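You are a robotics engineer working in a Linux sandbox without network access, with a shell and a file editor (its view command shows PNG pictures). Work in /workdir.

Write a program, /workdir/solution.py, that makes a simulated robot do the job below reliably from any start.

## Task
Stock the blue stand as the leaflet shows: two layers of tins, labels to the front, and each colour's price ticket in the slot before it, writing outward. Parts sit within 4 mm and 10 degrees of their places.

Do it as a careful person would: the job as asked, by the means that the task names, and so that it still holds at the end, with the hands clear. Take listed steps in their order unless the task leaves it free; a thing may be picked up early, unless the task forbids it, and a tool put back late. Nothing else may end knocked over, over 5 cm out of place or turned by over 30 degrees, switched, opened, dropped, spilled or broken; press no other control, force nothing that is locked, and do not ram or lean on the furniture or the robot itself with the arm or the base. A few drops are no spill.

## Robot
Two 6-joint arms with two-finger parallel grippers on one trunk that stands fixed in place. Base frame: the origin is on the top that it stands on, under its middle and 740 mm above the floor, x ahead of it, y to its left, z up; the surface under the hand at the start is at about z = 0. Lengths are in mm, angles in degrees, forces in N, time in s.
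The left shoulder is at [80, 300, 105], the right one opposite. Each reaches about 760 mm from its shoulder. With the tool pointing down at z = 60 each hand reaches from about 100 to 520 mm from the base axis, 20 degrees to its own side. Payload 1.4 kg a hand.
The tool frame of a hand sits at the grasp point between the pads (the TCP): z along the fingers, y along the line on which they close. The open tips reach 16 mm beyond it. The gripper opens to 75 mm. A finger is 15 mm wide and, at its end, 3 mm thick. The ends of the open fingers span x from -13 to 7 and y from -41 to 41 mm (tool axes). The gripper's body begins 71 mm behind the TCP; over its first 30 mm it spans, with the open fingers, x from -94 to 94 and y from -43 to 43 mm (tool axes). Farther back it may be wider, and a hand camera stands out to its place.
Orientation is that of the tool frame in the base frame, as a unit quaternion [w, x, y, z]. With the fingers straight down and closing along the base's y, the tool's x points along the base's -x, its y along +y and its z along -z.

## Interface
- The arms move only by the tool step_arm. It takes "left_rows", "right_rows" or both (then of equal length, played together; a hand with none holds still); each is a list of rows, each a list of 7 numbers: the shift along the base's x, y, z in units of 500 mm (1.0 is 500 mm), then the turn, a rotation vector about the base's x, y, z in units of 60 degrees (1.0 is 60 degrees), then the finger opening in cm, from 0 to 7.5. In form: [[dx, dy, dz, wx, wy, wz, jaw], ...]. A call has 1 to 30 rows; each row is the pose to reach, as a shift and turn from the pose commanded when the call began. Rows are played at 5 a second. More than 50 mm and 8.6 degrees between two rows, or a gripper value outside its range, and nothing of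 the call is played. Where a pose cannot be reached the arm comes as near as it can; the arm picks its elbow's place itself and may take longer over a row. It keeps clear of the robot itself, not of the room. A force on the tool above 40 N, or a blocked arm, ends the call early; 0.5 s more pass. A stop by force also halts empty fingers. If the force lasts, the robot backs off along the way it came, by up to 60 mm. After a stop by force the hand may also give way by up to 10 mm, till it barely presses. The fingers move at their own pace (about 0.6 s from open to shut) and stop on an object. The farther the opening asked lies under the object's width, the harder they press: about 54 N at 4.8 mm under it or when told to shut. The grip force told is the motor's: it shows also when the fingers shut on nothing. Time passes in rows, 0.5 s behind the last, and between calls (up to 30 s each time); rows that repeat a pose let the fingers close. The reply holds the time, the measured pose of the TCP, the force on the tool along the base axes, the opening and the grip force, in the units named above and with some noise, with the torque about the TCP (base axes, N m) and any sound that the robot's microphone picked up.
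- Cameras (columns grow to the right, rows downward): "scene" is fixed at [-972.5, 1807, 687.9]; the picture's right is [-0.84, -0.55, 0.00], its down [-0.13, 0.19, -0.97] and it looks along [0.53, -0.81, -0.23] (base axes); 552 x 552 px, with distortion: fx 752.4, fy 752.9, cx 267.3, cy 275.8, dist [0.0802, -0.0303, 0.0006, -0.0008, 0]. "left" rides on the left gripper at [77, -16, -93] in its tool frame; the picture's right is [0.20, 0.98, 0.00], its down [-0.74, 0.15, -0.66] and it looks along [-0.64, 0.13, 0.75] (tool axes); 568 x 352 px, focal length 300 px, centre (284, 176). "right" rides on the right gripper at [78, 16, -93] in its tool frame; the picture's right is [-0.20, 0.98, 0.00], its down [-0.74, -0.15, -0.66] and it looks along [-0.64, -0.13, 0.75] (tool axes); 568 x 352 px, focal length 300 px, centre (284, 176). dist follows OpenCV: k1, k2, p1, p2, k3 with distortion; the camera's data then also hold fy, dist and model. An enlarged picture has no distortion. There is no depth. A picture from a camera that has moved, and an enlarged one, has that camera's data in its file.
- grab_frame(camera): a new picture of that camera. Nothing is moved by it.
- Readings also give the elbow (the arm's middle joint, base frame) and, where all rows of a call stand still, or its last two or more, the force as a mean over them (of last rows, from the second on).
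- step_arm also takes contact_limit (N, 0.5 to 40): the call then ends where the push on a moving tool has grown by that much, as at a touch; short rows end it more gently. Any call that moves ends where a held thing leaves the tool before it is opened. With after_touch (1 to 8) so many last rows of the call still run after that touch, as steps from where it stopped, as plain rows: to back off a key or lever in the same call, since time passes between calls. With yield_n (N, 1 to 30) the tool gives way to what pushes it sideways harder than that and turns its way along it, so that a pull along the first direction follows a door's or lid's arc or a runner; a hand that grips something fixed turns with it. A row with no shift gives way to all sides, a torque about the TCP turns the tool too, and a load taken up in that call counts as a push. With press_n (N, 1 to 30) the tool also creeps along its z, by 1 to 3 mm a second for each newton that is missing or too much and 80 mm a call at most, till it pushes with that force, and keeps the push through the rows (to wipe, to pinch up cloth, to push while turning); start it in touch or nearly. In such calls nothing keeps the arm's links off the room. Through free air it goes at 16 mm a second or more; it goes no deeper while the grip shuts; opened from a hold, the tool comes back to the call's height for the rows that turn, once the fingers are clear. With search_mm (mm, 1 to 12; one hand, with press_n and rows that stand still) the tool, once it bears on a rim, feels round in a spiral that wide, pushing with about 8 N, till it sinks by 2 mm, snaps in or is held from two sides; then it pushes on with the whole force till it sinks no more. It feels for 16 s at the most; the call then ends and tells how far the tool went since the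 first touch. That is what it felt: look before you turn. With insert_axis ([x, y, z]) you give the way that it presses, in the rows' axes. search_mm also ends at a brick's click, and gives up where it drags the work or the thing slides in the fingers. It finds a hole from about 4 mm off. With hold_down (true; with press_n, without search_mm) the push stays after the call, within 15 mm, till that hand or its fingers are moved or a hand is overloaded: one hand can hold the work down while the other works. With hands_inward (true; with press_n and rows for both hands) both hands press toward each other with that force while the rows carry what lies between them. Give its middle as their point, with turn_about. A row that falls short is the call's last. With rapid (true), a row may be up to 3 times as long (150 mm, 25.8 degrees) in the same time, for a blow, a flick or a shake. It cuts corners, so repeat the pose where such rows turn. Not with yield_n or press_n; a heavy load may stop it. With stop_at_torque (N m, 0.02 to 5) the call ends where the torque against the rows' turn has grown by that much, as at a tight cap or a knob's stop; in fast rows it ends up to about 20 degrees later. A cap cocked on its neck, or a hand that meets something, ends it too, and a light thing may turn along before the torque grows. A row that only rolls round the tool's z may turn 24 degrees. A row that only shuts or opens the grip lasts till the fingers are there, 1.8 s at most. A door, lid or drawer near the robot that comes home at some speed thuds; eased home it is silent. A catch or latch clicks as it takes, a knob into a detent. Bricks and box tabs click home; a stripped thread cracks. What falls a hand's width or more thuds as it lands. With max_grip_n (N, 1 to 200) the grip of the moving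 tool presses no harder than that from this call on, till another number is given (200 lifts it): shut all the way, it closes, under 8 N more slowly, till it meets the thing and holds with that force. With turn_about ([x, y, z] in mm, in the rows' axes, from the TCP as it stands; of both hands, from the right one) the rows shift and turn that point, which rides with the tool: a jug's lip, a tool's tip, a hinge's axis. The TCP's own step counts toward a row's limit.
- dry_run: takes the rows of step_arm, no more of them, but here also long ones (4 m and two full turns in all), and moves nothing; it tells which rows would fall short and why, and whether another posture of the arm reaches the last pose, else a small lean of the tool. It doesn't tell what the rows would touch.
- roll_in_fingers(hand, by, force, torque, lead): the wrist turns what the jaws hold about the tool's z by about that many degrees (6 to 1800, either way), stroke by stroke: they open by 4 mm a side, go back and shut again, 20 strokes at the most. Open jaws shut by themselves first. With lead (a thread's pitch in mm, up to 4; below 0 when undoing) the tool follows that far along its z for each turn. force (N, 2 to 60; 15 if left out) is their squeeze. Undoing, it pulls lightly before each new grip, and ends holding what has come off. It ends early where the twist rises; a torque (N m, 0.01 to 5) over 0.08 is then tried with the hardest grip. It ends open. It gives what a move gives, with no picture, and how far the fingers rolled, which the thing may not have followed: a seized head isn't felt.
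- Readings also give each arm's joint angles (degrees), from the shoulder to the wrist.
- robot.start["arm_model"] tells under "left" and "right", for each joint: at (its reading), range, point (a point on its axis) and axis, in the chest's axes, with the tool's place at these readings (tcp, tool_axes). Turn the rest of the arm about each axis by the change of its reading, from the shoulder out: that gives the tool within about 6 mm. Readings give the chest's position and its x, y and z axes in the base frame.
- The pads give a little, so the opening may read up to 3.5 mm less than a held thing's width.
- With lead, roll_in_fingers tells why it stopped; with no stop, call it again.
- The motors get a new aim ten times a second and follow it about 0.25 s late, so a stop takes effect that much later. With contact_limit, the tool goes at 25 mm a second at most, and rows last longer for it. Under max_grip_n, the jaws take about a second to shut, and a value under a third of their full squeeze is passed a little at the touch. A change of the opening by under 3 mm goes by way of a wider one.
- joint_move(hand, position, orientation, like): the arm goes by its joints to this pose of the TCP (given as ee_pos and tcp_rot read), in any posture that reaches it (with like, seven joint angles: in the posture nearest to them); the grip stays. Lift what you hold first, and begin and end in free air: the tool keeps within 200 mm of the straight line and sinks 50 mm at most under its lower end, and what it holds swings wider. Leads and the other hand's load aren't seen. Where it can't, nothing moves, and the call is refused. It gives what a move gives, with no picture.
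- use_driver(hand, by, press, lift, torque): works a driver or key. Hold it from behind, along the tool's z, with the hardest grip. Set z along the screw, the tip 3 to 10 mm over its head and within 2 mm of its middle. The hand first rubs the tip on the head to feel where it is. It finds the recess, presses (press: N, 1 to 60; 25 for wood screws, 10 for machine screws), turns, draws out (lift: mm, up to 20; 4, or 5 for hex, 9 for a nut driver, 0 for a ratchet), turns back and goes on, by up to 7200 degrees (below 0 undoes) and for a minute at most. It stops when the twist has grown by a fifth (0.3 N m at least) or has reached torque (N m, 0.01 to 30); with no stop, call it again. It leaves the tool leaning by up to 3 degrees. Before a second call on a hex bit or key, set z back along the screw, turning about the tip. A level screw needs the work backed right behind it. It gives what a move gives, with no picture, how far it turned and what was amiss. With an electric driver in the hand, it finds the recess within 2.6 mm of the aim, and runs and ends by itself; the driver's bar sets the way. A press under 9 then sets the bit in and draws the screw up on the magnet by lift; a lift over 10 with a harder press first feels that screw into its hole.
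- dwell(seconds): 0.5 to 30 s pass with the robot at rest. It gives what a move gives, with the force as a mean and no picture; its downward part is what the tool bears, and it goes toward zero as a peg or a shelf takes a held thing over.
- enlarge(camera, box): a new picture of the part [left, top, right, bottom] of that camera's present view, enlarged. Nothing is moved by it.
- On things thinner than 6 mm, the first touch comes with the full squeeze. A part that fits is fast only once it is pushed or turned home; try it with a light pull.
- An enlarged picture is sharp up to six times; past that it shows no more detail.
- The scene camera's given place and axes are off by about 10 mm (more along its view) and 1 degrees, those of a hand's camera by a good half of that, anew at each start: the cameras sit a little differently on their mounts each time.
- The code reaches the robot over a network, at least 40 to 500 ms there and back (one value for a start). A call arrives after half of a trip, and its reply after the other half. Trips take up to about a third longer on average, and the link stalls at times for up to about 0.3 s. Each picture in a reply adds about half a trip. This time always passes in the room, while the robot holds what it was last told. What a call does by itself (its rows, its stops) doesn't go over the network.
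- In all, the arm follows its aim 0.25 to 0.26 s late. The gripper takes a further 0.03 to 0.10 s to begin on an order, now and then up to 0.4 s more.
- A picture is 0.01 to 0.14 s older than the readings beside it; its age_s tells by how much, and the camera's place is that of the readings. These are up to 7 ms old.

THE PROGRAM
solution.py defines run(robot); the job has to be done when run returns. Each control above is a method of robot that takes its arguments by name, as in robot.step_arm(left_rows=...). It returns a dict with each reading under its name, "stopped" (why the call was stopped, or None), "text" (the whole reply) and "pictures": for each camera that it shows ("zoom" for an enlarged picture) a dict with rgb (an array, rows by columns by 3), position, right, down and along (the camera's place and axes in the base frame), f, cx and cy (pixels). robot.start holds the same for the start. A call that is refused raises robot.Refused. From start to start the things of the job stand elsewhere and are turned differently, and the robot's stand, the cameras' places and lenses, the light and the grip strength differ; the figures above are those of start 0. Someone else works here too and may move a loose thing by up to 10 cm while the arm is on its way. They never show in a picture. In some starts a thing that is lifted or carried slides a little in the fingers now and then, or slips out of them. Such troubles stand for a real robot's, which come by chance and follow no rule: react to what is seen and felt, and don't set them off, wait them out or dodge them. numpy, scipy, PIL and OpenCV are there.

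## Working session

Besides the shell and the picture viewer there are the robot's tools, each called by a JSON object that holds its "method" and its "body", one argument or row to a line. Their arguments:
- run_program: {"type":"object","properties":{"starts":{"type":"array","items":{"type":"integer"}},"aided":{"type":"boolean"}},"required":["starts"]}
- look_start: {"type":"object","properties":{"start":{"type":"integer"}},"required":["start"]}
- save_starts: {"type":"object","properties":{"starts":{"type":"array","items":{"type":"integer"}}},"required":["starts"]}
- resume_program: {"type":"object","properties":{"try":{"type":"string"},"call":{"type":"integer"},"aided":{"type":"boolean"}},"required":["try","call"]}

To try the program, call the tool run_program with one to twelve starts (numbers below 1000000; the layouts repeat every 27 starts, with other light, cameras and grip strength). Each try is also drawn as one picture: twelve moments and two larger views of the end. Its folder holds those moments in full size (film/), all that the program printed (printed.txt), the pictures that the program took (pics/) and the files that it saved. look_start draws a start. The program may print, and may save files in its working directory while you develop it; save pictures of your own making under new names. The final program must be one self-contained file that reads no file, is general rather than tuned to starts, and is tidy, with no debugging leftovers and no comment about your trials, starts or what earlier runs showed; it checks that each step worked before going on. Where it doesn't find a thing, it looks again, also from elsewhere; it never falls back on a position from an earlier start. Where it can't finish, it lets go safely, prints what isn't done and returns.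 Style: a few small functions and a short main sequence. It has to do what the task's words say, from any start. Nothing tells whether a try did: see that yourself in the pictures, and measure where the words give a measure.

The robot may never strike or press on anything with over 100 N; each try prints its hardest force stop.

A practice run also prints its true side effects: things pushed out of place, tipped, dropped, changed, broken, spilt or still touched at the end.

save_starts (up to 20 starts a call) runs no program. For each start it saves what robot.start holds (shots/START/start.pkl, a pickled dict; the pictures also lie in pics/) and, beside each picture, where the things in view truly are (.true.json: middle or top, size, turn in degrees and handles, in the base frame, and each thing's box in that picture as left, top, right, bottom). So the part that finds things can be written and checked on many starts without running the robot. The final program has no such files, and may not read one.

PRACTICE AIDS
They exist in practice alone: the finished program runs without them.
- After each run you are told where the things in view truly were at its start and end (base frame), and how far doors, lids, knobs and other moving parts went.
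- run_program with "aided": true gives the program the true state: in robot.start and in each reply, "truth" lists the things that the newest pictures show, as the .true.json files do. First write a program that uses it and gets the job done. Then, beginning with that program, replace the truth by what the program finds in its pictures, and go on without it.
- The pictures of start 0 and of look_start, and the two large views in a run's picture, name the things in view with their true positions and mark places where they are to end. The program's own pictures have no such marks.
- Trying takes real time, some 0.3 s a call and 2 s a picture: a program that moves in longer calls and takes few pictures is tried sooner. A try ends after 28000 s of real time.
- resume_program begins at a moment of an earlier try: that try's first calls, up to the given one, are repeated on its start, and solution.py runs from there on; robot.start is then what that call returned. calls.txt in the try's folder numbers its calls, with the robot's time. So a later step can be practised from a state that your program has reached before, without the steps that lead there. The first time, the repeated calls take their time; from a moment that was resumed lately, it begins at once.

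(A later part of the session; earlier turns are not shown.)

```bash
cd /workdir; cat src/d_arm.py src/e_plan.py
```

```text
# ---------------------------------------------------------------- an arm: its calibration, its shape and its moves

class Trouble(Exception):
    pass


# What is calibrated: the arm's base in the world (6), joint offsets (6), the camera's seat (6),
# how the joints give under the hand's weight (6), and a tin's weight as a share of the hand's (1).
USUAL = np.r_[np.zeros(18), np.array([0, 1.7, 1.3, 2.3, 5.7, 2]) * DEG / 1000, .25]
DOUBT = np.r_[40, 80, 1.5, np.array([.5, .6, 4, .1, .8, .8, 3, 3, 3]) * DEG, 6, 6, 6, np.full(3, .6 * DEG),
              np.array([.1, 1.5, 1.5, 3, 3, 3]) * DEG / 1000, .15]
WOBBLE = spread(.7, .7, .7, .2, .2, .2)  # of the camera, about its calibrated pose
PLAY = np.array([.13, .25, .16, .23, .31, .15]) * DEG  # by which friction keeps each joint behind its aim
SAG = np.array([0, 1.2, 1.45, 7.7, 7, 9]) * DEG / 1000  # of each joint per mm of a tin's lever
PARKED = np.array([0, -35, 67, 58, 0, 0]) * DEG

FINGER = [(x, r, z, r) for z, r, xs in ((13, 2.5, (-8, 2)), (0, 3, (-14, 4)), (-15, 4, (-20, 5)), (-30, 6, (-28, -10, 5)),
                                        (-48, 8, (-45, -20, 4)), (-68, 11, (-78, -50, -22, 5))) for x in xs]
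HAND = [(x, y, -78, 12) for x in (-84, -44, -5) for y in (-30, 30)] + [
    (-44, 0, -105, 31), (-44, 0, -138, 31), (-44, 0, -170, 32), (-81, 0, -98, 17), (85, -18, -103, 19), (35, -9, -120, 10)]
FOREARM = np.array([(0, 0, 0, 55), (0, 0, 85, 45), (0, 0, 170, 45)])
JOINT_BOX = np.array([(0, 0, 0, 50), (-67, -12, 52, 30), (-67, 12, 52, 30)]
                     + [(x, y, z, 14) for x in (-54, -81) for y, z in ((-16, 76), (-9, 87), (0, 90), (9, 87), (16, 76))])


def levers(frames, point):
    """The lever of a weight at this point of the tool about each joint."""
    at = apply(frames[-1], [point])[..., 0, :]
    return np.stack([(np.cross(at - F[..., :3, 3], [0, 0, -1]) * F[..., :3, axis]).sum(-1)
                     for F, (_, axis) in zip(frames, CHAIN)], -1)


def wobble(M):
    """The camera's wobble as a covariance of the pose M of what it sees."""
    carry = to_vector(inv(M) @ from_vector(np.eye(6) * 1e-5) @ M).T * 1e5
    return carry @ WOBBLE @ carry.T


class Arm:
    """Angles and poses are the true ones, in the world's frame, unless they are called readings or aims."""

    def __init__(self, robot, name):
        self.robot, self.name, self.side = robot, name, 1 if name == 'left' else -1
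        self.nominal = shift(60, 300 * self.side, 105)
        self.held, self.hold, self.origin = None, None, None  # the thing, the tool's pose in its frame, where it stood
        self.lost, self.jaw, self.opening, self.way_out = None, 75, 75, []
        self.sights, self.params, self.covariance, self.touch_up = [], USUAL, np.eye(len(USUAL)), np.eye(4)
        self.read(robot.start)
        self.aim = self.reading
        self.seat = inv(links(self.nominal, self.reading)[-1]) @ camera_pose(robot.start['pictures'][name])
        self.develop(robot.start['pictures'][name])

    def read(self, reply):
        w, *axis = reply[self.name + '_tcp_rot']
        self.reading = joints(self.nominal, pose(Rotation.from_quat(axis + [w]).as_matrix(), reply[self.name + '_ee_pos']))
        self.gap = reply[self.name + '_finger_gap']

    @property
    def load(self):
        return float(isinstance(self.held, Tin))

    @property
    def carried(self):
        return apply(inv(self.hold), self.held.SKIN) if self.held else np.zeros((0, 3))

    @property
    def base(self):
        return self.touch_up @ self.base_for(self.params)

    @property
    def mount(self):
        return self.seat @ from_vector(self.params[12:18])

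    @property
    def angles(self):
        return self.reading + self.error(self.reading + self.params[6:12], self.load, self.params)

    @property
    def tool(self):
        return links(self.base, self.angles)[-1]

    @property
    def parked(self):
        return abs(self.angles - PARKED).max() < 8 * DEG

    def base_for(self, params):
        return from_vector(params[..., :6]) @ shift(-305, 50) @ self.nominal

    def error(self, angles, load, params):
        """How far the joints truly are beyond their readings."""
        frames = links(self.nominal, angles)
        weight = levers(frames, (-44, 0, -110)) + params[..., 24:] * load * levers(frames, (0, 0, 20))
        return params[..., 6:12] + params[..., 18:24] * weight

    def misfit(self, readings, loads, Ms):
        """How the stand's expected poses differ from the seen ones, and the derivatives by the parameters."""
        params = self.params + np.vstack([0 * DOUBT, np.diag(DOUBT) * 1e-4])[:, None]
        angles = readings + self.error(readings + params[..., 6:12], loads, params)
        cameras = links(self.base_for(params), angles)[-1] @ self.seat @ from_vector(params[..., 12:18])
        off = to_vector(inv(cameras @ Ms))
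        return off[0], (off[1:] - off[0]).transpose(1, 2, 0) * 1e4

    def calibrate(self):
        readings, loads, Ms, weights = map(np.array, zip(*self.sights))
        for _ in range(3 if len(Ms) < 20 else 1):
            off, J = self.misfit(readings, loads, Ms)
            trust = weights / (1 + off[:, None] @ weights @ off[..., None] / 20)
            self.covariance = np.linalg.inv(np.eye(len(USUAL)) + (J.transpose(0, 2, 1) @ trust @ J).sum(0))
            slope = (self.params - USUAL) / DOUBT + (off[:, None] @ trust @ J).sum(0)[0]
            self.params = self.params - self.covariance @ slope * DOUBT

    def develop(self, data):
        self.picture = Picture(data, self.tool @ self.mount, placed(inv(self.mount), self.hand_solids()))
        return self.picture

    def snap(self, things):
        """A picture. Where it shows the stand, that improves the calibration and sets the arm right hereabouts."""
        self.touch_up = np.eye(4)
        picture = self.develop(self.robot.grab_frame(camera=self.name)['pictures'][self.name])
        M = inv(picture.camera)
        J = self.misfit(self.reading[None], self.load, M)[1][0]
        doubt = J @ self.covariance @ J.T + wobble(M)
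        M, information, good = fit_stand(picture, doubt, blockers(picture, things))
        if good.sum() > 40 and good.mean() > .55:
            weight = np.linalg.inv(4 * np.linalg.inv(information + 1e-3 * np.linalg.inv(doubt)) + wobble(M))
            self.sights.append((self.reading, [self.load], M, weight))
            self.calibrate()
            self.touch_up = inv(self.tool @ self.mount @ M)
            picture.camera = inv(M)
        return picture

    def hand_solids(self):
        finger = np.vstack([box((-11, 0, 15), (5, 3, 16)), box((-80, 0, -80), (10, 20, -64))]) + [0, self.gap / 2, 0]
        return [hull(finger), hull(finger * [1, -1, 1]), block((-90, -60, -105), (0, 60, -72))]

    def spheres(self, angles, gap, carried=np.zeros((0, 3))):
        """Middles and radii of spheres that cover the arm from the elbow on, with what it carries."""
        frames, finger = links(self.base, angles), np.array(FINGER) + [0, gap / 2, 0, 0]
        hand = np.vstack([finger, finger * [1, -1, 1, 1], np.array(HAND) * [1, self.side, 1, 1]])
        parts = (frames[2], FOREARM), (frames[3], JOINT_BOX), (frames[-1], hand)
        middles = [apply(F, part[:, :3]) for F, part in parts] + [apply(frames[-1], carried)]
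        return np.concatenate(middles, -2), np.r_[FOREARM[:, 3], JOINT_BOX[:, 3], hand[:, 3], np.zeros(carried.shape[-2])]

    def margin(self, angles):
        return np.minimum(margin(angles), margin(angles - self.params[6:12]))

    def reach(self, T, pivot=None):
        """Angles for tool poses. Those out of reach lean outward about the pivot as little as will do."""
        pivot = (T[..., :3, 3] if pivot is None else pivot)[..., None, :]
        frame = pose(np.eye(3), pivot) @ turn(2, yaw(self.base) + joints(self.base, T)[..., :1])
        angles = joints(self.base, frame @ turn(1, -np.arange(0, 43, 3) * DEG) @ inv(frame) @ T[..., None, :, :])
        first = np.minimum(self.margin(angles), 2.5).argmax(-1)
        return np.take_along_axis(angles, first[..., None, None], -2)[..., 0, :]

    def play(self, aims, **options):
        start, T = links(self.nominal, self.aim)[-1], links(self.nominal, aims)[-1]
        rows = np.c_[(T - start)[:, :3, 3] / 500, to_vector(T @ inv(start))[:, 3:] / (60 * DEG), [self.jaw / 10] * len(T)]
        try:
            reply = self.robot.step_arm(**{self.name + '_rows': rows.tolist()}, **options)
        except self.robot.Refused as refusal:
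            raise Trouble(refusal)
        self.read(reply)
        self.aim = self.reading if reply['stopped'] else aims[-1]
        if self.held and ('left the tool' in (reply['stopped'] or '') or self.gap < self.held.WIDTH / 3):
            self.lost, self.held = (self.held, np.array([self.held.pose[:2, 3], self.tool[:2, 3]])), None
            raise Trouble('it slipped out of the fingers')
        if self.held:
            self.held.pose = self.tool @ inv(self.hold)
        if reply['stopped']:
            raise Trouble(reply['stopped'])

    def follow(self, path, pace=28, touching=False):
        """Go through these angles, easing in and out and leading each joint by its play and its sag."""
        path = np.vstack([self.angles, path])
        path = np.vstack([np.linspace(a, b, 8, endpoint=False) for a, b in zip(path, path[1:])] + [path[-1]])
        tools = links(self.base, path)[-1]
        steps = to_vector(inv(tools[:-1]) @ tools[1:])
        arc = np.r_[0, np.cumsum(np.maximum(norm(steps[:, :3]), 330 * norm(steps[:, 3:])) + 1e-9)]
        calls = int(arc[-1] / pace / 28) + 1
        share = np.linspace(0, 1, int(arc[-1] / pace / calls) + 3)
        for call in range(calls):
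            along = arc[-1] * (call + share ** 2 * (3 - 2 * share)) / calls
            angles = np.transpose([np.interp(along, arc, column) for column in path.T])
            lead = PLAY * np.tanh(np.diff(angles, axis=0) / (.004 * DEG))
            load = self.load * (1 - touching * along[1:, None] / arc[-1])
            lead -= SAG * load * levers(links(self.nominal, angles[1:]), (0, 0, 20))
            self.play(angles[1:] - self.error(angles[1:], self.load, self.params) + lead)
            if not touching:
                self.aim = self.reading + lead[-1] + np.clip((self.aim - self.reading - lead[-1]) / 2, -.1 * DEG, .1 * DEG)

    def move(self, T, pace, touching=False):
        self.follow(joints(self.base, T), pace, touching)

    def settle(self, T, within):
        """Bring the TCP this near to a place that it has been sent to."""
        for _ in range(3):
            miss = norm((self.tool - T)[:3, 3])
            if miss > 8:
                raise Trouble('something is in the way')
            if miss > within:
                self.move(T, 4)

    def withdraw(self):
        """Follow the way out from the last place of work, from the present height on."""
        higher = [angles for angles in self.way_out if links(self.base, angles)[-1][2, 3] > self.tool[2, 3] + 2]
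        if higher:
            self.follow(higher, 13)
        self.way_out = []

    def set_jaw(self, opening):
        if opening != self.jaw:
            self.jaw = opening
            self.play(self.aim[None])


# ---------------------------------------------------------------- keeping clear of the room, and planning

ROOM = [block((-FAR, -FAR, -FAR), (FAR, FAR, 2)), block((-FAR, -FAR, 0), (FAR, -509, FAR)),  # the table and its two walls
        block((385, -FAR, 0), (FAR, FAR, FAR)), block((60, -240, 0), (75, 240, 97))] + BLUE_SOLIDS[4:] + DISPLAYS
RIMS = [block((-FAR, -FAR, -FAR), (FAR, FAR, 16)), block((-81, -240, 0), (60, 240, 22))]  # the fingers stay above these,
GOODS = block((-FAR, -FAR, -FAR), (FAR, FAR, 93))  # free moves above all that may stand on the table
UNSEEN = [block((-FAR, -FAR, 0), (FAR, FAR, 130)), block((-FAR, -FAR, 0), (FAR, -410, FAR)),
          block((80, -FAR, 0), (FAR, FAR, 320)), block((-FAR, 500, 0), (FAR, FAR, FAR))]  # till the stand is found
POST = hull(prism([(60, 0), (45, 100), (-170, 800), (-280, 800), (-60, 0)], -50, 50))
PARKED_ARM = [hull([wall(AROUND[::6], z, 60) for z in (-105, 45)]), block((-60, -65, 280), (270, 65, 530)),
              hull(prism([(50, 0), (20, 430), (-80, 430), (-190, 200), (-40, -40)], -55, 55))]


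def obstacles(arm, things, but=None):
    """The room, the things, the camera post, this arm's foot and the other arm, parked."""
    robot = placed(arm.nominal, PARKED_ARM[:1]) + placed(shift(y=-600 * arm.side) @ arm.nominal, PARKED_ARM) + [POST]
    return (ROOM + placed(arm.base @ inv(arm.nominal), robot) + ([] if arm.sights else UNSEEN)
            + [solid for thing in things if thing is not but and thing is not arm.held for solid in thing.solids()])


def clearance(arm, angles, solids, gap, *carried):
    middles, radii = arm.spheres(angles, gap, *carried)
    return distance(solids, middles) - radii


def route(arm, goal, solids):
    """A clear path to the goal angles: straight if that will do, else a curve bent by two control points."""
    share = np.linspace(0, 1, 26)[:, None]
    straight, gap = arm.angles + share * (goal - arm.angles), max(arm.gap, arm.jaw)
    first, last = clearance(arm, straight[[0, -1]], solids, gap, arm.carried).min(-1)
    needed = np.minimum(np.minimum(first + 60 * share, last + 60 * (1 - share)) - 1, 22)[:, 0]
    bends, scatter = np.zeros((1, 2, 6)), np.array([12, 16, 16, 20, 20, 25]) * DEG
    for _ in range(9):
        paths = straight + 3 * share * (1 - share) * ((1 - share) * bends[:, :1] + share * bends[:, 1:])
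        short = np.maximum(needed - clearance(arm, paths, solids, gap, arm.carried).min(-1),
                           3 * (min(2, *arm.margin(straight[[0, -1]])) - arm.margin(paths))).clip(0)
        order = np.argsort(short.sum(1) + short.max(1) * 5 + 20 * norm(bends).sum(1))
        if short[order[0]].max() < 3:
            return paths[order[0]]
        best = bends[order[:5]]
        scatter = scatter if len(bends) == 1 else .55 * scatter + .45 * best.std(0)
        bends = np.r_[best[:1], best.mean(0) + scatter * RNG.normal(size=(50, 2, 6))]
    return None


def travel(arm, goal, things):
    """Go to the goal angles through free air, if need be by way of a high posture."""
    solids, sunk = obstacles(arm, things) + [GOODS], -clearance(arm, arm.angles, [GOODS], arm.gap, arm.carried).min()
    if sunk > 0:
        arm.follow(arm.reach(shift(z=np.linspace(0, sunk + 14, 4)[1:]) @ arm.tool), 13)
    for high in [None] + [np.r_[swing, -25 * DEG, 80 * DEG, 80 * DEG, 0, goal[5]] for swing in (arm.angles[0], goal[0])]:
        path = None if high is None else route(arm, high, solids)
        if path is not None:
            arm.follow(path)
        path = route(arm, goal, solids)
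        if path is not None:
            return arm.follow(path)
    raise Trouble('there is no clear way')


def best_view(arm, targets, weights, things, taken, far, slant=Tin.SLANT):
    """Angles, unlike those taken, from which the camera sees most of the weighted targets; and which it sees.
    It is to be no farther from them than far, and off them along each axis by the share that slant gives."""
    angles = RNG.uniform([-80, -55, 30, 110, -45, -108], [80, 50, 135, 190, 45, 108], (4000, 6)) * DEG
    angles[:, 3] -= angles[:, 1] + angles[:, 2]
    tools = links(arm.base, angles)[-1]
    usable = (arm.margin(angles) > 4) & (tools[:, 2, 3] > 130)
    angles, cameras = angles[usable], tools[usable] @ arm.mount
    points = apply(inv(cameras), targets)
    seen = (norm(points) < far) & (abs(cameras[:, None, :3, 3] - targets) >= norm(points)[..., None] * slant).all(-1)
    seen &= arm.picture.inside(arm.picture.pixels(points), 30)
    seen[seen] = arm.picture.unhidden(points[seen], placed(inv(arm.mount), arm.hand_solids()), 20)
    score = seen @ weights * np.prod([1 - np.exp(-2 * norm(angles - one) ** 2) for one in taken], 0)
    order = np.argsort(-score)[:400]
    clear = clearance(arm, angles[order], obstacles(arm, things) + [GOODS], arm.gap).min(-1) > 28
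    return angles[order[clear.argmax()]] if clear.any() else PARKED, seen[order[clear.argmax()]]


def ways(arm, thing, T, holds, solids):
    """For a thing at rest at T with the tool at holds in its frame: the angles along which the
    open hand leaves it, and those along which the hand takes it away. Both begin at the grasp."""
    tools = T @ holds
    rise = np.maximum(55, 16 - clearance(arm, joints(arm.base, tools), [GOODS], thing.OPENING).min(-1))[..., None]
    back = -tools[..., None, :2, 2] * (rise.clip(max=73) * [0, 0, 0, 1])[..., None]
    shifts, away = np.vstack([np.zeros(3), thing.way_out(T, solids)]), (T - arm.base)[:2, 3]
    shifts[-1, :2] += away / norm(away) * np.clip(160 - norm(away), 0, 30)  # the arm cannot lift high right at its foot
    foot = T[:3, 3] + shifts - [0, 0, 30]
    return (arm.reach(shift(back[..., 0], back[..., 1], [0, 15, 38, 0] + rise * [0, 0, 0, 1]) @ tools[..., None, :, :]),
            arm.reach(shift(*shifts.T) @ tools[..., None, :, :], foot))


def grip_costs(arm, thing, T, holds, solids, spare):
    """How awkward it is to take or leave the thing at T with each hold; infinite where it cannot be done."""
    costs, tools = np.full(holds.shape[:-2], np.inf), T @ holds
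    near = arm.margin(joints(arm.base, shift(z=np.array([-3, 9])) @ tools[..., None, :, :])).min(-1)
    able = (near > max(spare, -3) / 2) & (abs(tools[..., 2, 1]) < .5)
    if able.any():
        empty, laden = ways(arm, thing, T, holds[able], solids)
        room = clearance(arm, empty[:, [0, 2, 3]], solids + RIMS, thing.OPENING).min((1, 2))
        laden_room = clearance(arm, laden[:, 1:], solids, thing.WIDTH, apply(inv(holds[able]), thing.SKIN)[:, None])
        laden_room[..., -len(thing.SKIN):] += 12
        room = np.minimum(room, laden_room.min((1, 2)))
        fit = (room > spare) & (arm.margin(np.concatenate([empty, laden], 1)).min(1) > max(spare, -3) / 2)
        costs[able] = np.where(fit, 6 * np.exp(-room.clip(-9) / 5) + 3 * np.exp(-near[able] / 4), np.inf)
    return costs


class Plan:
    """The cheapest way to bring a thing to one of the spots, if need be by setting it down at others and taking it anew.
    For each spot, and each of the thing's turns on it, ends tells what it costs to leave it there for good."""

    def __init__(self, arms, thing, spots, ends, things, spare):
        self.thing, self.things, self.spots, self.spare, self.to_go = thing, things, spots, spare, ends
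        tables = np.array([[self.costs(arm, T, thing.GRIPS, max(spare, 0)) for T in spots] for arm in arms])
        tables = np.stack([np.roll(tables, -k, -1) for k in range(thing.TURNS)], 2)  # arm, spot, turn, tilt, azimuth
        for _ in range(4):
            held = 4 + thing.GRIP_COSTS + (tables + self.to_go[..., None, None]).min((1, 2))
            self.to_go = np.minimum(ends, (tables + held[:, None, None]).min((0, 3, 4)))
        costs = held + [self.costs(arm, thing.at_rest(), thing.GRIPS, spare) for arm in arms] + RNG.uniform(0, .05, held.shape)
        arm, tilt, azimuth = np.unravel_index(costs.argmin(), costs.shape)
        self.cost, self.arm, self.hold = costs.min(), arms[arm], thing.GRIPS[tilt, azimuth]

    def costs(self, arm, T, holds, spare):
        return grip_costs(arm, self.thing, T, holds, obstacles(arm, self.things, self.thing), spare)

    def leaving(self, arm):
        """Where to set the thing down, as the arm holds it now."""
        turns = turn(2, np.arange(self.thing.TURNS) * 2 * np.pi / self.thing.TURNS)
        for spare in np.clip(self.spare, 0, 1.5) - 1, -3:
            costs = np.minimum(self.to_go, 99) + [self.costs(arm, T, turns @ arm.hold, spare) for T in self.spots]
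            if np.isfinite(costs.min()):
                spot, k = np.unravel_index(costs.argmin(), costs.shape)
                return self.spots[spot] @ turns[k]
        raise Trouble('there is nowhere to set it down')
```

```bash
cd /workdir; cat src/f_job.py
```

```text
# ---------------------------------------------------------------- knowing where things are

class Scene:
    """The arms, the things that they have seen, the goals taken up so far, and hints where a missing thing may be."""

    def __init__(self, robot):
        self.arms = [Arm(robot, name) for name in ('left', 'right')]
        self.things, self.stages, self.hints, self.unsure = [], [], [], True
        self.vacated, self.tries = [], 0  # where tins have stood on the trays; the carries spent on fallen ones

    @property
    def goals(self):
        return sum(self.stages, [])

    def missing(self, goals):
        return [goal for goal in goals if not any(t.sits(goal) for t in self.things)]

    def loose(self):
        return [t for t in self.things if not any(t.sits(goal) for goal in self.goals)]

    def exposed(self):
        return [t for t in self.things if not any(other.near(shift(z=2 * TIN_HALF) @ t.pose, 30) for other in self.things)]

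    def lacking(self, shape):
        """The kind of each thing of this shape that is not known."""
        known = [t.kind for t in self.things if isinstance(t, shape)]
        return [kind for kind in range(4) for _ in range(shape.COUNT - known.count(kind))]

    def note(self, thing):
        self.things[:] = [t for t in self.things if not (t.NAME == thing.NAME and t.same(thing))] + [thing]

    def forget(self, thing, radius):
        self.things[:] = [t for t in self.things if t is not thing]
        self.hints.append((thing, radius))
        self.unsure = True

    def go(self, arm, angles, things):
        """Move one arm; the other is parked first."""
        for other in self.arms:
            if other is not arm and not other.parked:
                travel(other, PARKED, things)
        travel(arm, angles, things)

    def discover(self, picture, levels):
        """Add the things in the picture that are not known yet: tins at these levels, and tickets."""
        lids = [Tin(None, T) for z in levels for T in find_lids(picture, z + TIN_HALF)
                if on_stand(T) == (z > LEVELS[0]) and abs(T[1, 3]) < 530]
        lids, patches = ([guess for guess in guesses if not any(t.same(guess) for t in self.things)]
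                         for guesses in (lids, find_tickets(picture)))
        for guess in lids + patches:
            thing = guess.read(picture, blockers(picture, self.things + lids, guess))
            if thing:
                self.note(thing)
            else:
                self.hints.append((guess, 30))

    def discover_fallen(self, picture):
        for kind in set(self.lacking(Tin)):
            thing, sure = find_fallen_tin(picture, kind, self.things)
            if sure:
                self.note(thing)
            elif thing:
                self.hints += [(thing, 30)] * 2

    def get_bearings(self, arm):
        """Calibrate an arm by looking at the stand from various sides."""
        targets, taken = grid([-80, -20, 60], np.linspace(-260, 260, 11), [20]), []
        weights = np.ones(len(targets))
        arm.set_jaw(8)
        while len(arm.sights) < 9:
            if len(taken) == 25:
                raise Trouble('the stand is not to be found')
            angles, seen = best_view(arm, targets, weights, self.things, taken, 520)
            taken.append(angles)
            weights[seen] *= .4
            self.go(arm, angles, self.things)
            picture = arm.snap(self.things)
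            if len(arm.sights) > 4:
                self.discover(picture, LEVELS[:1])

    def search(self, shape):
        """Look round till all things of this shape are known."""
        targets, taken = shape.AREA.copy(), {arm: [] for arm in self.arms}
        for view in range(24):
            if not self.lacking(shape):
                return
            for guess, radius in self.hints:
                if isinstance(guess, shape):
                    middle = np.r_[apply(guess.pose, guess.SKIN).mean(0)[:2], apply(guess.pose, guess.SKIN)[:, 2].max(), 1.5 * .85 ** view]
                    targets = np.vstack([targets, middle + RNG.uniform(-radius, radius, (8, 4)) * [1, 1, 0, 0]])
            self.hints = [hint for hint in self.hints if not isinstance(hint[0], shape)]
            known = [t.pose[:2, 3] for t in self.things if isinstance(t, shape) and t.pose[2, 3] < LEVELS[0] + 5]
            targets = targets[[all(norm(target[:2] - at) > 40 for at in known) for target in targets]]
            options = [(arm, *best_view(arm, targets[:, :3], targets[:, 3], self.things + self.goals, taken[arm],
                                        320 - 4 * view, shape.SLANT)) for arm in self.arms]
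            arm, angles, seen = max(options, key=lambda option: option[2] @ targets[:, 3] * (.35 if option[0].parked else 1))
            taken[arm].append(angles)
            targets[seen, 3] *= .35
            arm.set_jaw(8)
            self.go(arm, angles, self.things + self.goals)
            picture = arm.snap(self.things)
            self.discover(picture, LEVELS)
            if len(self.lacking(Tin)) <= 2 or view > 11:
                self.discover_fallen(picture)

    def measure(self, picture, thing, least=25):
        return thing.fit(picture, thing.at_rest(), thing.RESTING, blockers(picture, self.things, thing), least)

    def view(self, arm, things, taken):
        """Bring the camera to where it sees the first of these things well, and as many of the others as it can."""
        tops = [points[points[:, 2] >= np.median(points[:, 2])] for points in (apply(t.pose, t.SKIN) for t in things)]
        weights = np.concatenate([np.full(len(top), (1 if k else 5) / len(top)) for k, top in enumerate(tops)])
        taken.append(best_view(arm, np.vstack(tops), weights, self.things + self.goals, taken, 240)[0])
        self.go(arm, taken[-1], self.things + self.goals)

    def locate(self, arm, thing):
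        """Measure where a resting thing is: from here, else from elsewhere. One that is not there is forgotten."""
        taken = []
        while True:
            picture = arm.snap(self.things)
            found = self.measure(picture, thing)
            self.discover(picture, LEVELS[abs(LEVELS - thing.pose[2, 3]) < 10])
            if found or thing not in self.things:
                return picture
            if len(taken) == 2:
                self.forget(thing, 100)
                return picture
            self.view(arm, [thing], taken)

    def inspect(self, things):
        """Measure these things anew."""
        left = sorted(things, key=lambda t: t.pose[1, 3])
        while left:
            arm = min(self.arms, key=lambda arm: norm((arm.base - left[0].pose)[:3, 3]))
            self.view(arm, left, [])
            picture = self.locate(arm, left.pop(0))
            left = [t for t in left if t in self.things
                    and not (t.near(picture.camera, 260) and self.measure(picture, t, 60))]


# ---------------------------------------------------------------- handling things

ELBOW_ROOM = 150  # that is kept free round a fallen tin


class Job(Scene):
    def attempt(self, step, *arguments):
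        """Do a step; if it goes wrong, get the hands into free air."""
        try:
            step(*arguments)
        except Trouble as trouble:
            print('%s: %s' % (step.__name__, trouble))
            for arm in self.arms:
                with suppress(Trouble):
                    arm.set_jaw(arm.jaw or (0 if arm.held else arm.opening))
                    arm.withdraw()

    def catch_up(self):
        """Check what a thing that slipped may have hit, and look for whatever has gone missing."""
        for arm in self.arms:
            if arm.lost:
                (thing, ends), arm.lost = arm.lost, None
                thing.pose = arm.origin
                self.forget(thing, 30)
                self.hints += [(type(thing)(thing.kind, shift(x, y, 20)), radius) for x, y in ends for radius in (60, 120, 240)]
                self.attempt(self.inspect, [t for t in self.exposed() if norm(t.pose[:2, 3] - ends).min() < 130])
        if self.unsure:
            for shape in Ticket, Tin:
                self.attempt(self.search, shape)
        self.hints, self.unsure = [], False

    def take(self, arm, thing, hold):
        """Look again from just above the thing; if all is as planned, grip it and lift it clear."""
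        before, loose = thing.at_rest(), self.loose()
        arm.set_jaw(thing.OPENING)
        self.go(arm, ways(arm, thing, before, hold, obstacles(arm, self.things, thing))[0][-1], self.things)
        there = arm.tool
        self.locate(arm, thing)
        T = thing.at_rest()
        if (thing not in self.things or self.loose() != loose or norm((arm.tool - there)[:3, 3]) > 15
                or not type(thing)(thing.kind, T).near(before, 7, 10)):
            return
        arm.way_out, laden = ways(arm, thing, T, hold, obstacles(arm, self.things, thing))
        arm.follow(arm.way_out[-2::-1], 10)
        arm.settle(T @ hold, 1.8)
        arm.opening, arm.origin = thing.OPENING, T
        arm.set_jaw(0)
        if abs(arm.gap - thing.WIDTH) > min(4, .6 * thing.WIDTH):
            self.forget(thing, 30)
            raise Trouble('the grip missed')
        if isinstance(thing, Tin) and not (thing.fallen or on_stand(T) or any(thing.near(V, 40) for V in self.vacated)):
            self.vacated.append(T)
        arm.held, arm.hold, arm.way_out = thing, thing.gripped(inv(T) @ arm.tool), laden
        arm.withdraw()
        self.check_hold(arm)

    def check_hold(self, arm):
        """See how the held thing lies in the fingers; if that is not as it was, it may have slid down."""
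        picture, thing = arm.snap(self.things), arm.held
        expected, hidden = arm.tool @ inv(arm.hold), blockers(picture, self.things, thing)
        fits = [(0, expected), (thing.fit(picture, expected, thing.HELD, hidden), thing.pose)]
        if fits[1][0] < .65:
            fits += [(thing.fit(picture, shift(z=-z) @ expected, 14 * thing.HELD, hidden) - .05, thing.pose) for z in (0, 16, 32)]
        thing.pose = max(fits, key=lambda fit: fit[0])[1]
        arm.hold = inv(thing.pose) @ arm.tool

    def leave(self, arm, plan):
        """Set the held thing down where the plan says, let go, and see where it and its neighbours came to rest."""
        thing, solids, T = arm.held, obstacles(arm, self.things), None
        for _ in range(4):
            earlier, T = T, plan.leaving(arm)
            if earlier is not None and np.allclose(earlier, T):
                break
            self.go(arm, ways(arm, thing, T, arm.hold, solids)[1][-1], self.things)
            self.check_hold(arm)
        arm.way_out = ways(arm, thing, T, arm.hold, solids)[1]
        arm.follow(arm.way_out[-2:1:-1], 12)
        arm.settle(links(arm.base, arm.way_out[2])[-1], 2.5)
        self.check_hold(arm)
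        (insert if isinstance(thing, Ticket) else set_down)(arm, T, shift(*thing.way_out(T, solids)[0]))
        arm.way_out, arm.held, thing.pose = ways(arm, thing, T, arm.hold, solids)[0], None, T
        arm.set_jaw(thing.OPENING)
        arm.withdraw()
        picture = self.locate(arm, thing)
        for other in self.things:
            if other is not thing and other.near(T, 70):
                self.measure(picture, other, 60)

    def put_back(self, arm):
        """Set the held thing down where it was or where there is room; failing that, right below the hand."""
        thing = arm.held
        spots = [arm.origin] + self.free(thing, self.vacated * isinstance(thing, Tin))
        plan = Plan(self.arms, thing, spots, np.zeros((len(spots), thing.TURNS)), self.things, 0)
        for step in (self.leave, arm, plan), (self.leave, arm, plan), (let_go, arm):
            if arm.held:
                self.attempt(*step)

    def room(self, thing, T):
        """How far the thing would be, at T, from the walls and the other things."""
        return distance(ROOM[1:] + [solid for t in self.things if t is not thing for solid in t.solids()], apply(T, thing.SKIN)).min()

    def free(self, thing, spots):
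        return [T for T in spots if self.room(thing, T) > -4 and not any(t is not thing and t.near(T, 40) for t in self.things)]

    def plan_to_goal(self, thing, goal, spare):
        """On its way, the thing may be gripped anew where it stands, at other kinds' places, or on a tray near the stand."""
        stage = next(stage for stage in self.stages if goal in stage)
        vacated = sorted([T for T in self.vacated if T[1, 3] * thing.pose[1, 3] > 0 and isinstance(thing, Tin)],
                         key=lambda T: abs(T[1, 3]))
        places = [other.pose for other in stage if other.kind != goal.kind]
        spots = [goal.pose] + self.free(thing, places + [thing.at_rest()]) + self.free(thing, vacated)[:1]
        ends = np.full((len(spots), thing.TURNS), np.inf)
        ends[0, 0] = 0
        return Plan(self.arms, thing, spots, ends, self.things, spare)

    def bare_spots(self):
        """Spots on the table behind and before each tray, clear of the arms' feet."""
        sites, spots = np.array(self.vacated + [t.pose for t in self.things])[:, :2, 3], []
        for side in 1, -1:
            xs = sites[sites[:, 1] * side > 250, 0]
            spots += [shift(np.median(xs) + way * x, side * y, TIN_HALF)
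                      for x, y in ((185, 320), (185, 400), (245, 360)) for way in (1, -1) if len(xs) > 4]
        return [T for T in spots if T[0, 3] > -300 and all(norm((T - arm.base)[:2, 3]) > 170 for arm in self.arms)]

    def plan_aside(self, tin, fallen, spare):
        """Stand the fallen tin, or one that is in its way, on any free spot. A fallen one may first be laid between two."""
        upright = self.free(tin, [goal.pose for goal in self.stages[0]] + self.vacated + self.bare_spots())
        upright = [T for T in upright if tin is fallen or not fallen.near(T, ELBOW_ROOM)]
        lying = [shift(*(A + B)[:2, 3] / 2, A[2, 3] - TIN_HALF + TIN_RADIUS) @ turn(2, np.arctan2(*(B - A)[1::-1, 3])) @ turn(1, np.pi / 2)
                 for A in upright for B in upright if tin is fallen and 40 < norm((A - B)[:2, 3]) < 110 and A[2, 3] == B[2, 3]]
        spots = upright + self.free(tin, lying) + [tin.at_rest()]
        ends = np.full((len(spots), tin.TURNS), np.inf)
        for end, T in zip(ends, upright):
            end[:] = 5 * np.exp(-self.room(tin, T) / 10) + 2 * (T[2, 3] < LEVELS[0])
        return Plan(self.arms, tin, spots, ends, self.things, spare)

    def best_plan(self, goal, spare):
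        """The plan for the loose thing that is best brought to the goal; for the first layer, far ones are preferred."""
        loose = [t for t in self.loose() if t.like(goal) and not t.fallen]
        plans = [self.plan_to_goal(t, goal, spare) for t in [t for t in loose if on_stand(t.pose)] or loose]
        far_first = (goal.pose[2, 3] < 100) / 20
        return min(plans, key=lambda plan: plan.cost - far_first * abs((plan.thing.pose - goal.pose)[1, 3]), default=None)

    def options(self, goals):
        """What might be done next, the most welcome first: pairs of a plan and the goal that it serves, if any."""
        fallen, astray = [t for t in self.things if t.fallen], [t for t in self.loose() if on_stand(t.pose)]
        goals = [goal for goal in goals if not any(t.near(goal.pose, ELBOW_ROOM) for t in fallen)]
        goals.sort(key=lambda goal: not any(t.like(goal) for t in astray))
        yield from ((self.plan_aside(tin, tin, 2), None) for tin in fallen)
        yield from ((self.best_plan(goal, spare), goal) for goal in goals for spare in (4, 1.5))
        yield from ((self.best_plan(goal, 0), goal) for goal in goals)
        for tin in fallen:
            beside = [t for t in self.exposed() if isinstance(t, Tin) and tin.near(t.pose, ELBOW_ROOM) and (tin.pose - t.pose)[2, 3] < 60]
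            beside.sort(key=lambda t: norm((t.pose - tin.pose)[:3, 3]))
            yield from ((self.plan_aside(t, tin, 0), None) for t in beside)
            yield self.plan_aside(tin, tin, -6), None

    def carry(self, plan):
        """Take a thing and set it down again. Fallen tins that may have moved by it are then looked at afresh."""
        arm, unsteady = plan.arm, [t for t in self.things if t.fallen and t.near(plan.thing.pose, ELBOW_ROOM)]
        self.attempt(self.take, arm, plan.thing, plan.hold)
        if not arm.held:
            return
        for _ in range(3):
            if arm.held:
                self.attempt(self.leave, arm, plan)
        if arm.held:
            self.put_back(arm)
            unsteady = self.loose()
        self.doubt(unsteady)

    def doubt(self, things):
        for thing in things:
            self.forget(thing, 30)

    def advance(self, goals):
        """Make one carry. If none can be made, look again."""
        for plan, goal in self.options(goals):
            if plan and np.isfinite(plan.cost):
                (goal or self).tries += 1
                return self.carry(plan)
        for goal in goals:
            goal.tries += 4
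        self.doubt(self.loose())
        self.unsure = True

    def fill(self):
        """Fill the goals, stage by stage."""
        self.catch_up()
        while self.missing(self.goals):
            goals = [goal for goal in next(filter(None, map(self.missing, self.stages))) if goal.tries < 15]
            if not goals or self.tries > 30:
                raise Trouble('the %s cannot be placed' % self.missing(self.goals)[0])
            self.advance(goals)
            self.catch_up()

    def complete(self, goals):
        """Take up one more stage: fill it, measure all that shows on the stand anew, and put right what is off."""
        self.stages.append(goals)
        self.fill()
        self.attempt(self.inspect, [t for t in self.exposed() if on_stand(t.pose)])
        self.fill()

    def rest(self):
        for arm in self.arms * 2:
            if not arm.parked:
                self.attempt(travel, arm, PARKED, self.things + self.goals)


def foot_miss(arm, T):
    return ((arm.held.pose - T) @ arm.held.FOOT)[:3, 3]


def set_down(arm, T, above):
    """Lower the held tin onto its place; if it lands beside it, lift it and allow for that."""
    allowance = np.zeros(3)
    for _ in range(4):
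        arm.move(shift(*allowance) @ above @ T @ arm.hold, 5)
        arm.move(shift(*allowance - (0, 0, 1)) @ T @ arm.hold, 2.5, touching=True)
        miss = foot_miss(arm, T)
        if miss[2] > 4:
            raise Trouble('the tin does not get down')
        if norm(miss[:2]) < 1:
            return
        allowance[:2] -= .6 * miss[:2].clip(-2.5, 2.5)


def insert(arm, T, above):
    """Try the held ticket's foot in the slot; once it sinks, push it home."""
    allowance = np.zeros(3)
    for _ in range(8):
        arm.move(shift(*allowance) @ above @ T @ arm.hold, 4)
        arm.move(shift(*allowance - (0, 0, 11)) @ above @ T @ arm.hold, 2, touching=True)
        miss = foot_miss(arm, above @ T)
        if miss[2] < -8.3:
            arm.move(shift(z=-3) @ T @ arm.hold, 3, touching=True)
            if foot_miss(arm, T)[2] < 2.5:
                return
        allowance[:2] = RNG.normal(0, .5, 2) + .5 * (allowance - miss)[:2]
    raise Trouble('the ticket does not go into its slot')


def let_go(arm):
    """Lower the held thing till it rests on something, and open the fingers."""
    with suppress(Trouble):
        for _ in range(40):
            T = shift(z=-10) @ arm.tool
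            arm.follow([arm.reach(T)], 4)
            if arm.tool[2, 3] > T[2, 3] + 5:
                break
    arm.held, arm.way_out = None, [arm.reach(shift(z=60) @ arm.tool)]
    arm.set_jaw(arm.opening)
    arm.withdraw()


def wake(arm):
    """From wherever the hand is: up, a little inward, and into the parked posture."""
    swing, raised = arm.angles[0], shift(z=30) @ arm.tool
    higher = shift(*(raised[:3, 3] + (-25 * np.cos(swing), -25 * np.sin(swing), 60))) @ grip(swing, 25 * DEG)
    arm.follow([joints(arm.base, raised), joints(arm.base, higher), np.r_[swing, np.array([-25, 85, 80, 0, 0]) * DEG]])
    arm.follow(PARKED)


def farthest_first(goals, arms):
    """The places that only one arm reaches come first; those between the arms serve for handing over till then."""
    middle = np.mean([arm.base[1, 3] for arm in arms]).clip(-60, 60)
    return sorted(goals, key=lambda goal: -abs(goal.pose[1, 3] - middle))


def tightest_first(goals, arms, things):
    """The ticket nearest to an arm's foot comes first, while the other slots are free for gripping it anew."""
    gaps = [[norm((t.pose - arm.base)[:2, 3]) for t in things if t.like(goal) for arm in arms] for goal in goals]
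    return [goals[k] for k in np.argsort([min(gap, default=FAR) for gap in gaps])]


def run(robot):
    job = Job(robot)
    lower, upper = ([Tin(k // 2, shift(0, (3.5 - k) * PITCH, z)) for k in range(8)] for z in LEVELS[1:])
    tickets = [Ticket(k, Ticket(k, shift(SLOT_X, y, Ticket.LEVEL)).at_rest()) for k, y in enumerate(SLOT_YS)]
    try:
        for arm in job.arms:
            wake(arm)
        for arm in job.arms:
            job.get_bearings(arm)
        job.complete(farthest_first(lower, job.arms))
        job.complete(farthest_first(upper, job.arms))
        job.complete(tightest_first(tickets, job.arms, job.things))
    except Trouble as trouble:
        print('stopped:', trouble)
    job.rest()
    for goal in job.missing(lower + upper + tickets):
        print('not done:', goal)
```

```bash
cd /workdir; ls dev runs old | head -120; cat dev/ed.py dev/mk.sh dev/hooks.py dev/drops.py
```

```text
dev:
Cs.pkl
G.pkl
G2.pkl
a.png
all.txt
arm0.py
b.png
b_vision_old.py
ba.py
ba2.py
c.png
cal.py
chain.py
cols.pkl
drops.py
e1.py
e2.py
e3.py
e4.py
e5.py
e6.py
ed.py
events.py
f1.py
f10.py
f2.py
f3.py
f4.py
f5.py
f6.py
f7.py
f8.py
f9.py
fake.py
fake2.py
fallen.pkl
foot.py
fr.py
g.pkl
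g1.py
g2.py
hooks.py
joint.py
kin.py
lay.py
lib.py
lids.pkl
m0.png
m1.png
m2.png
m3.png
m4.png
mk.sh
mont.py
o1.txt
o2.txt
only_tickets.py
p1.py
p2.py
reach.py
reach2.py
refit.py
show.py
slips.py
state.py
t1.py
t2.py
t3.py
t4.py
t5.py
t6.py
t7.py
t8.py
t9.py
tex.pkl
tile.py
tinm.py
tinobs.pkl
tk.py
trace.py
truth.py
u1.py
u2.py
u3.py
u4.py
u5.py
u6.py
u7.py
u8.py
u9.py
util.py
v1.py
vis0.py
w1.py
w10.py
w2.py
w3.py
w4.py
w5.py
w6.py
w7.py
w8.py
w9.py
wrist.py

old:
src_014
src_017
src_019
src_020
src_021

runs:
002_start1
004_start10
004_start4
005_start4
006_start4
007_start4
def sub(f,a,b):
    f='/workdir/'+f;s=open(f).read();assert s.count(a)==1,(s.count(a),a);open(f,'w').write(s.replace(a,b))
cd /workdir; cat src/[a-z]_*.py > solution.py; [ "$1" = final ] || cat "$@" dev/hooks.py >> solution.py; python3 -m py_compile solution.py; rm -rf __pycache__; wc -l solution.py


# ---- development hooks
import pickle, time, traceback
np.set_printoptions(precision=1, suppress=True, linewidth=200)
LOG, NOW = [], dict(t=0, n=0, truth=None, job=None, q=(0, 0))
class Spy:
    def __init__(s, robot): s.r, s.start, s.Refused = robot, robot.start, robot.Refused
    def __getattr__(s, name):
        def call(**k):
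            NOW['n'] += 1; o = getattr(s.r, name)(**k); NOW['t'] = o.get('t', NOW['t'])
            if name == 'grab_frame':
                t = o.get('truth'); NOW['truth'] = t['things'] if isinstance(t, dict) else t
            else: NOW['o'] = {a: b for a, b in o.items() if a not in ('pictures', 'truth')}
            if o.get('stopped'): say('STOP', o['stopped'])
            return o
        return call
SAY = open('say.txt', 'w')
def say(*a): _print('%4d %3d' % (NOW['t'], NOW['n']), *a, flush=True, file=SAY)
_print = print
def print(*a): say('PRINT', *a); _print(*a)
def brief(T): return '(%.1f %.1f %.1f y%.1f t%.1f)' % (*T[:3, 3], yaw(T) / DEG, np.arccos(min(T[2, 2], 1)) / DEG)
def wrap(cls, name):
    def deco(g):
        f = getattr(cls, name); setattr(cls, name, lambda *a, **k: g(f, *a, **k))
    return deco
_refine, _foot_miss = refine, foot_miss
def refine(*a):
    r = _refine(*a); NOW['q'] = int(r[2].sum()), round(float(r[2].mean()), 2); return r
def foot_miss(arm, T):
    r = _foot_miss(arm, T); say('      miss', r, 'F', NOW['o'][arm.name + '_ft_force']); return r
@wrap(Scene, '__init__')
def _(f, s, robot): f(s, robot); NOW['job'] = s
@wrap(Arm, 'snap')
def _(f, s, things):
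    n = len(s.sights); p = f(s, things); p.n = NOW['n']
    LOG.append(dict(e='snap', n=NOW['n'], t=NOW['t'], arm=s.name, reading=s.reading, params=s.params, camera=p.camera, tool=s.tool, mount=s.mount, seat=s.seat, gap=s.gap, sight=s.sights[-1] if len(s.sights) > n else None,
                    touch=s.touch_up, held=s.held and s.held.kind, hold=s.hold, truth=NOW['truth'], things=[(type(t).__name__, t.kind, t.pose) for t in things]))
    return p
@wrap(Arm, 'play')
def _(f, s, aims, **k):
    before = s.reading, s.aim
    try: return f(s, aims, **k)
    finally: LOG.append(dict(e='play', n=NOW['n'], arm=s.name, before=before, aims=aims, reading=s.reading, load=s.load, o=NOW.get('o'), tool=s.tool))
@wrap(Arm, 'settle')
def _(f, s, T, within):
    a = (s.tool - T)[:3, 3]
    try: f(s, T, within)
    finally: LOG.append(dict(e='settle', n=NOW['n'], before=a, after=(s.tool - T)[:3, 3], held=bool(s.held)))
@wrap(Thing, 'fit')
def _(f, s, picture, prior, cov, bl, least=25):
    NOW['q'] = 0, 0; r = f(s, picture, prior, cov, bl, least); s.q = NOW['q']
    LOG.append(dict(e='fit', n=picture.n, shape=type(s).__name__, kind=s.kind, prior=prior, pose=s.pose, ok=r, q=s.q, held=any(a.held is s for a in NOW['job'].arms), cov=cov, least=least))
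    return r
@wrap(Job, 'take')
def _(f, s, arm, thing, hold):
    b = thing.pose
    try: f(s, arm, thing, hold)
    finally: say('take', arm.name[0], type(thing).__name__, COLOURS[thing.kind], brief(b), 'tilt %.0f' % (np.arcsin(-hold[2, 0]) / DEG), bool(arm.held), 'gap', arm.gap)
@wrap(Job, 'check_hold')
def _(f, s, arm):
    b = arm.hold; f(s, arm); say('   hold', to_vector(b @ inv(arm.hold)) / np.repeat([1, DEG], 3), arm.held.q, 'touch', (arm.tool - inv(arm.touch_up) @ arm.tool)[:3, 3])
@wrap(Job, 'leave')
def _(f, s, arm, plan):
    t = arm.held; f(s, arm, plan); say('   left at', brief(t.pose), t.q, 'OK' if t.sits(type(t)(t.kind, plan.spots[0])) else 'MISS' if t.near(plan.spots[0], 12, 25) else 'relay', '' if t in s.things else 'LOST')
def counts(s): return [[sum(bool(isinstance(t, c) and t.kind == k) for t in s.things) for k in range(4)] for c in (Tin, Ticket)]
@wrap(Scene, 'get_bearings')
def _(f, s, arm):
    f(s, arm); say('bearings', arm.name, counts(s), arm.base[:3, 3], arm.params[7:12] / DEG, arm.params[12:15])
@wrap(Scene, 'search')
def _(f, s, shape):
    n = sum(e['e'] == 'snap' for e in LOG); f(s, shape); say('search', shape.__name__, sum(e['e'] == 'snap' for e in LOG) - n, 'views', counts(s), [brief(t.pose) for t in s.things if t.fallen])
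@wrap(Scene, 'forget')
def _(f, s, thing, radius): f(s, thing, radius); say('   forget', thing, radius)
@wrap(Job, 'doubt')
def _(f, s, things):
    if len(things) > 2: say('DOUBT ALL', [(str(t), brief(t.pose)) for t in s.loose() if t.fallen or on_stand(t.pose)])
    f(s, things)
@wrap(Scene, 'inspect')
def _(f, s, things):
    n = sum(e['e'] == 'snap' for e in LOG); f(s, things); say('inspect', sum(e['e'] == 'snap' for e in LOG) - n, 'views', [[round(float(norm((t.pose - g.pose)[:2, 3])), 1) for g in s.goals if t.near(g.pose, 15)] for t in things])
for _n, _c in (('take', Job), ('leave', Job), ('search', Scene), ('inspect', Scene)): getattr(_c, _n).__name__ = _n
_run = run
def run(robot):
    try: _run(Spy(robot))
    except Exception: say(traceback.format_exc()[-1500:]); _print(traceback.format_exc(limit=-1)[-150:])
    say('cpu %.0f' % time.process_time()); pickle.dump(LOG, open('log.pkl', 'wb'))


# ---- development: provoke drops to practise the recovery
TIN_RATE, LAST_TICKET = .08, True
DR = dict(rng=None, left=None, done=False)
def _drops():
    play, take, catch_up = Arm.play, Job.take, Job.catch_up
    def take2(s, arm, thing, hold):
        DR['rng'] = DR['rng'] or np.random.default_rng(int(abs(arm.params[7]) * 1e9))
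        last = isinstance(thing, Ticket) and len(s.missing(s.goals)) == 1
        DR['left'] = DR['rng'].integers(7, 30) if (last and LAST_TICKET) or (isinstance(thing, Tin) and DR['rng'].random() < TIN_RATE) else None
        take(s, arm, thing, hold)
    def play2(s, aims, **k):
        if not s.held or DR['left'] is None: return play(s, aims, **k)
        if DR['left'] >= len(aims):
            DR['left'] -= len(aims); return play(s, aims, **k)
        n, DR['left'] = DR['left'], None
        if n: play(s, aims[:n])
        if s.held.pose[2, 3] < (95 if isinstance(s.held, Tin) else 65): return play(s, aims[n:])
        say('DROP', s.held, brief(s.held.pose)); DR['done'] = isinstance(s.held, Ticket)
        s.jaw = s.held.WIDTH + 6; play(s, np.vstack([aims[n:n + 3], aims[n:n + 3][-1:]])); s.jaw = 0; play(s, s.aim[None])
        say('NOT DROPPED')
    def catch_up2(s):
        catch_up(s)
        if DR['done']: raise Trouble('practice ends')
    Arm.play, Job.take, Job.catch_up = play2, take2, catch_up2
_drops()
```

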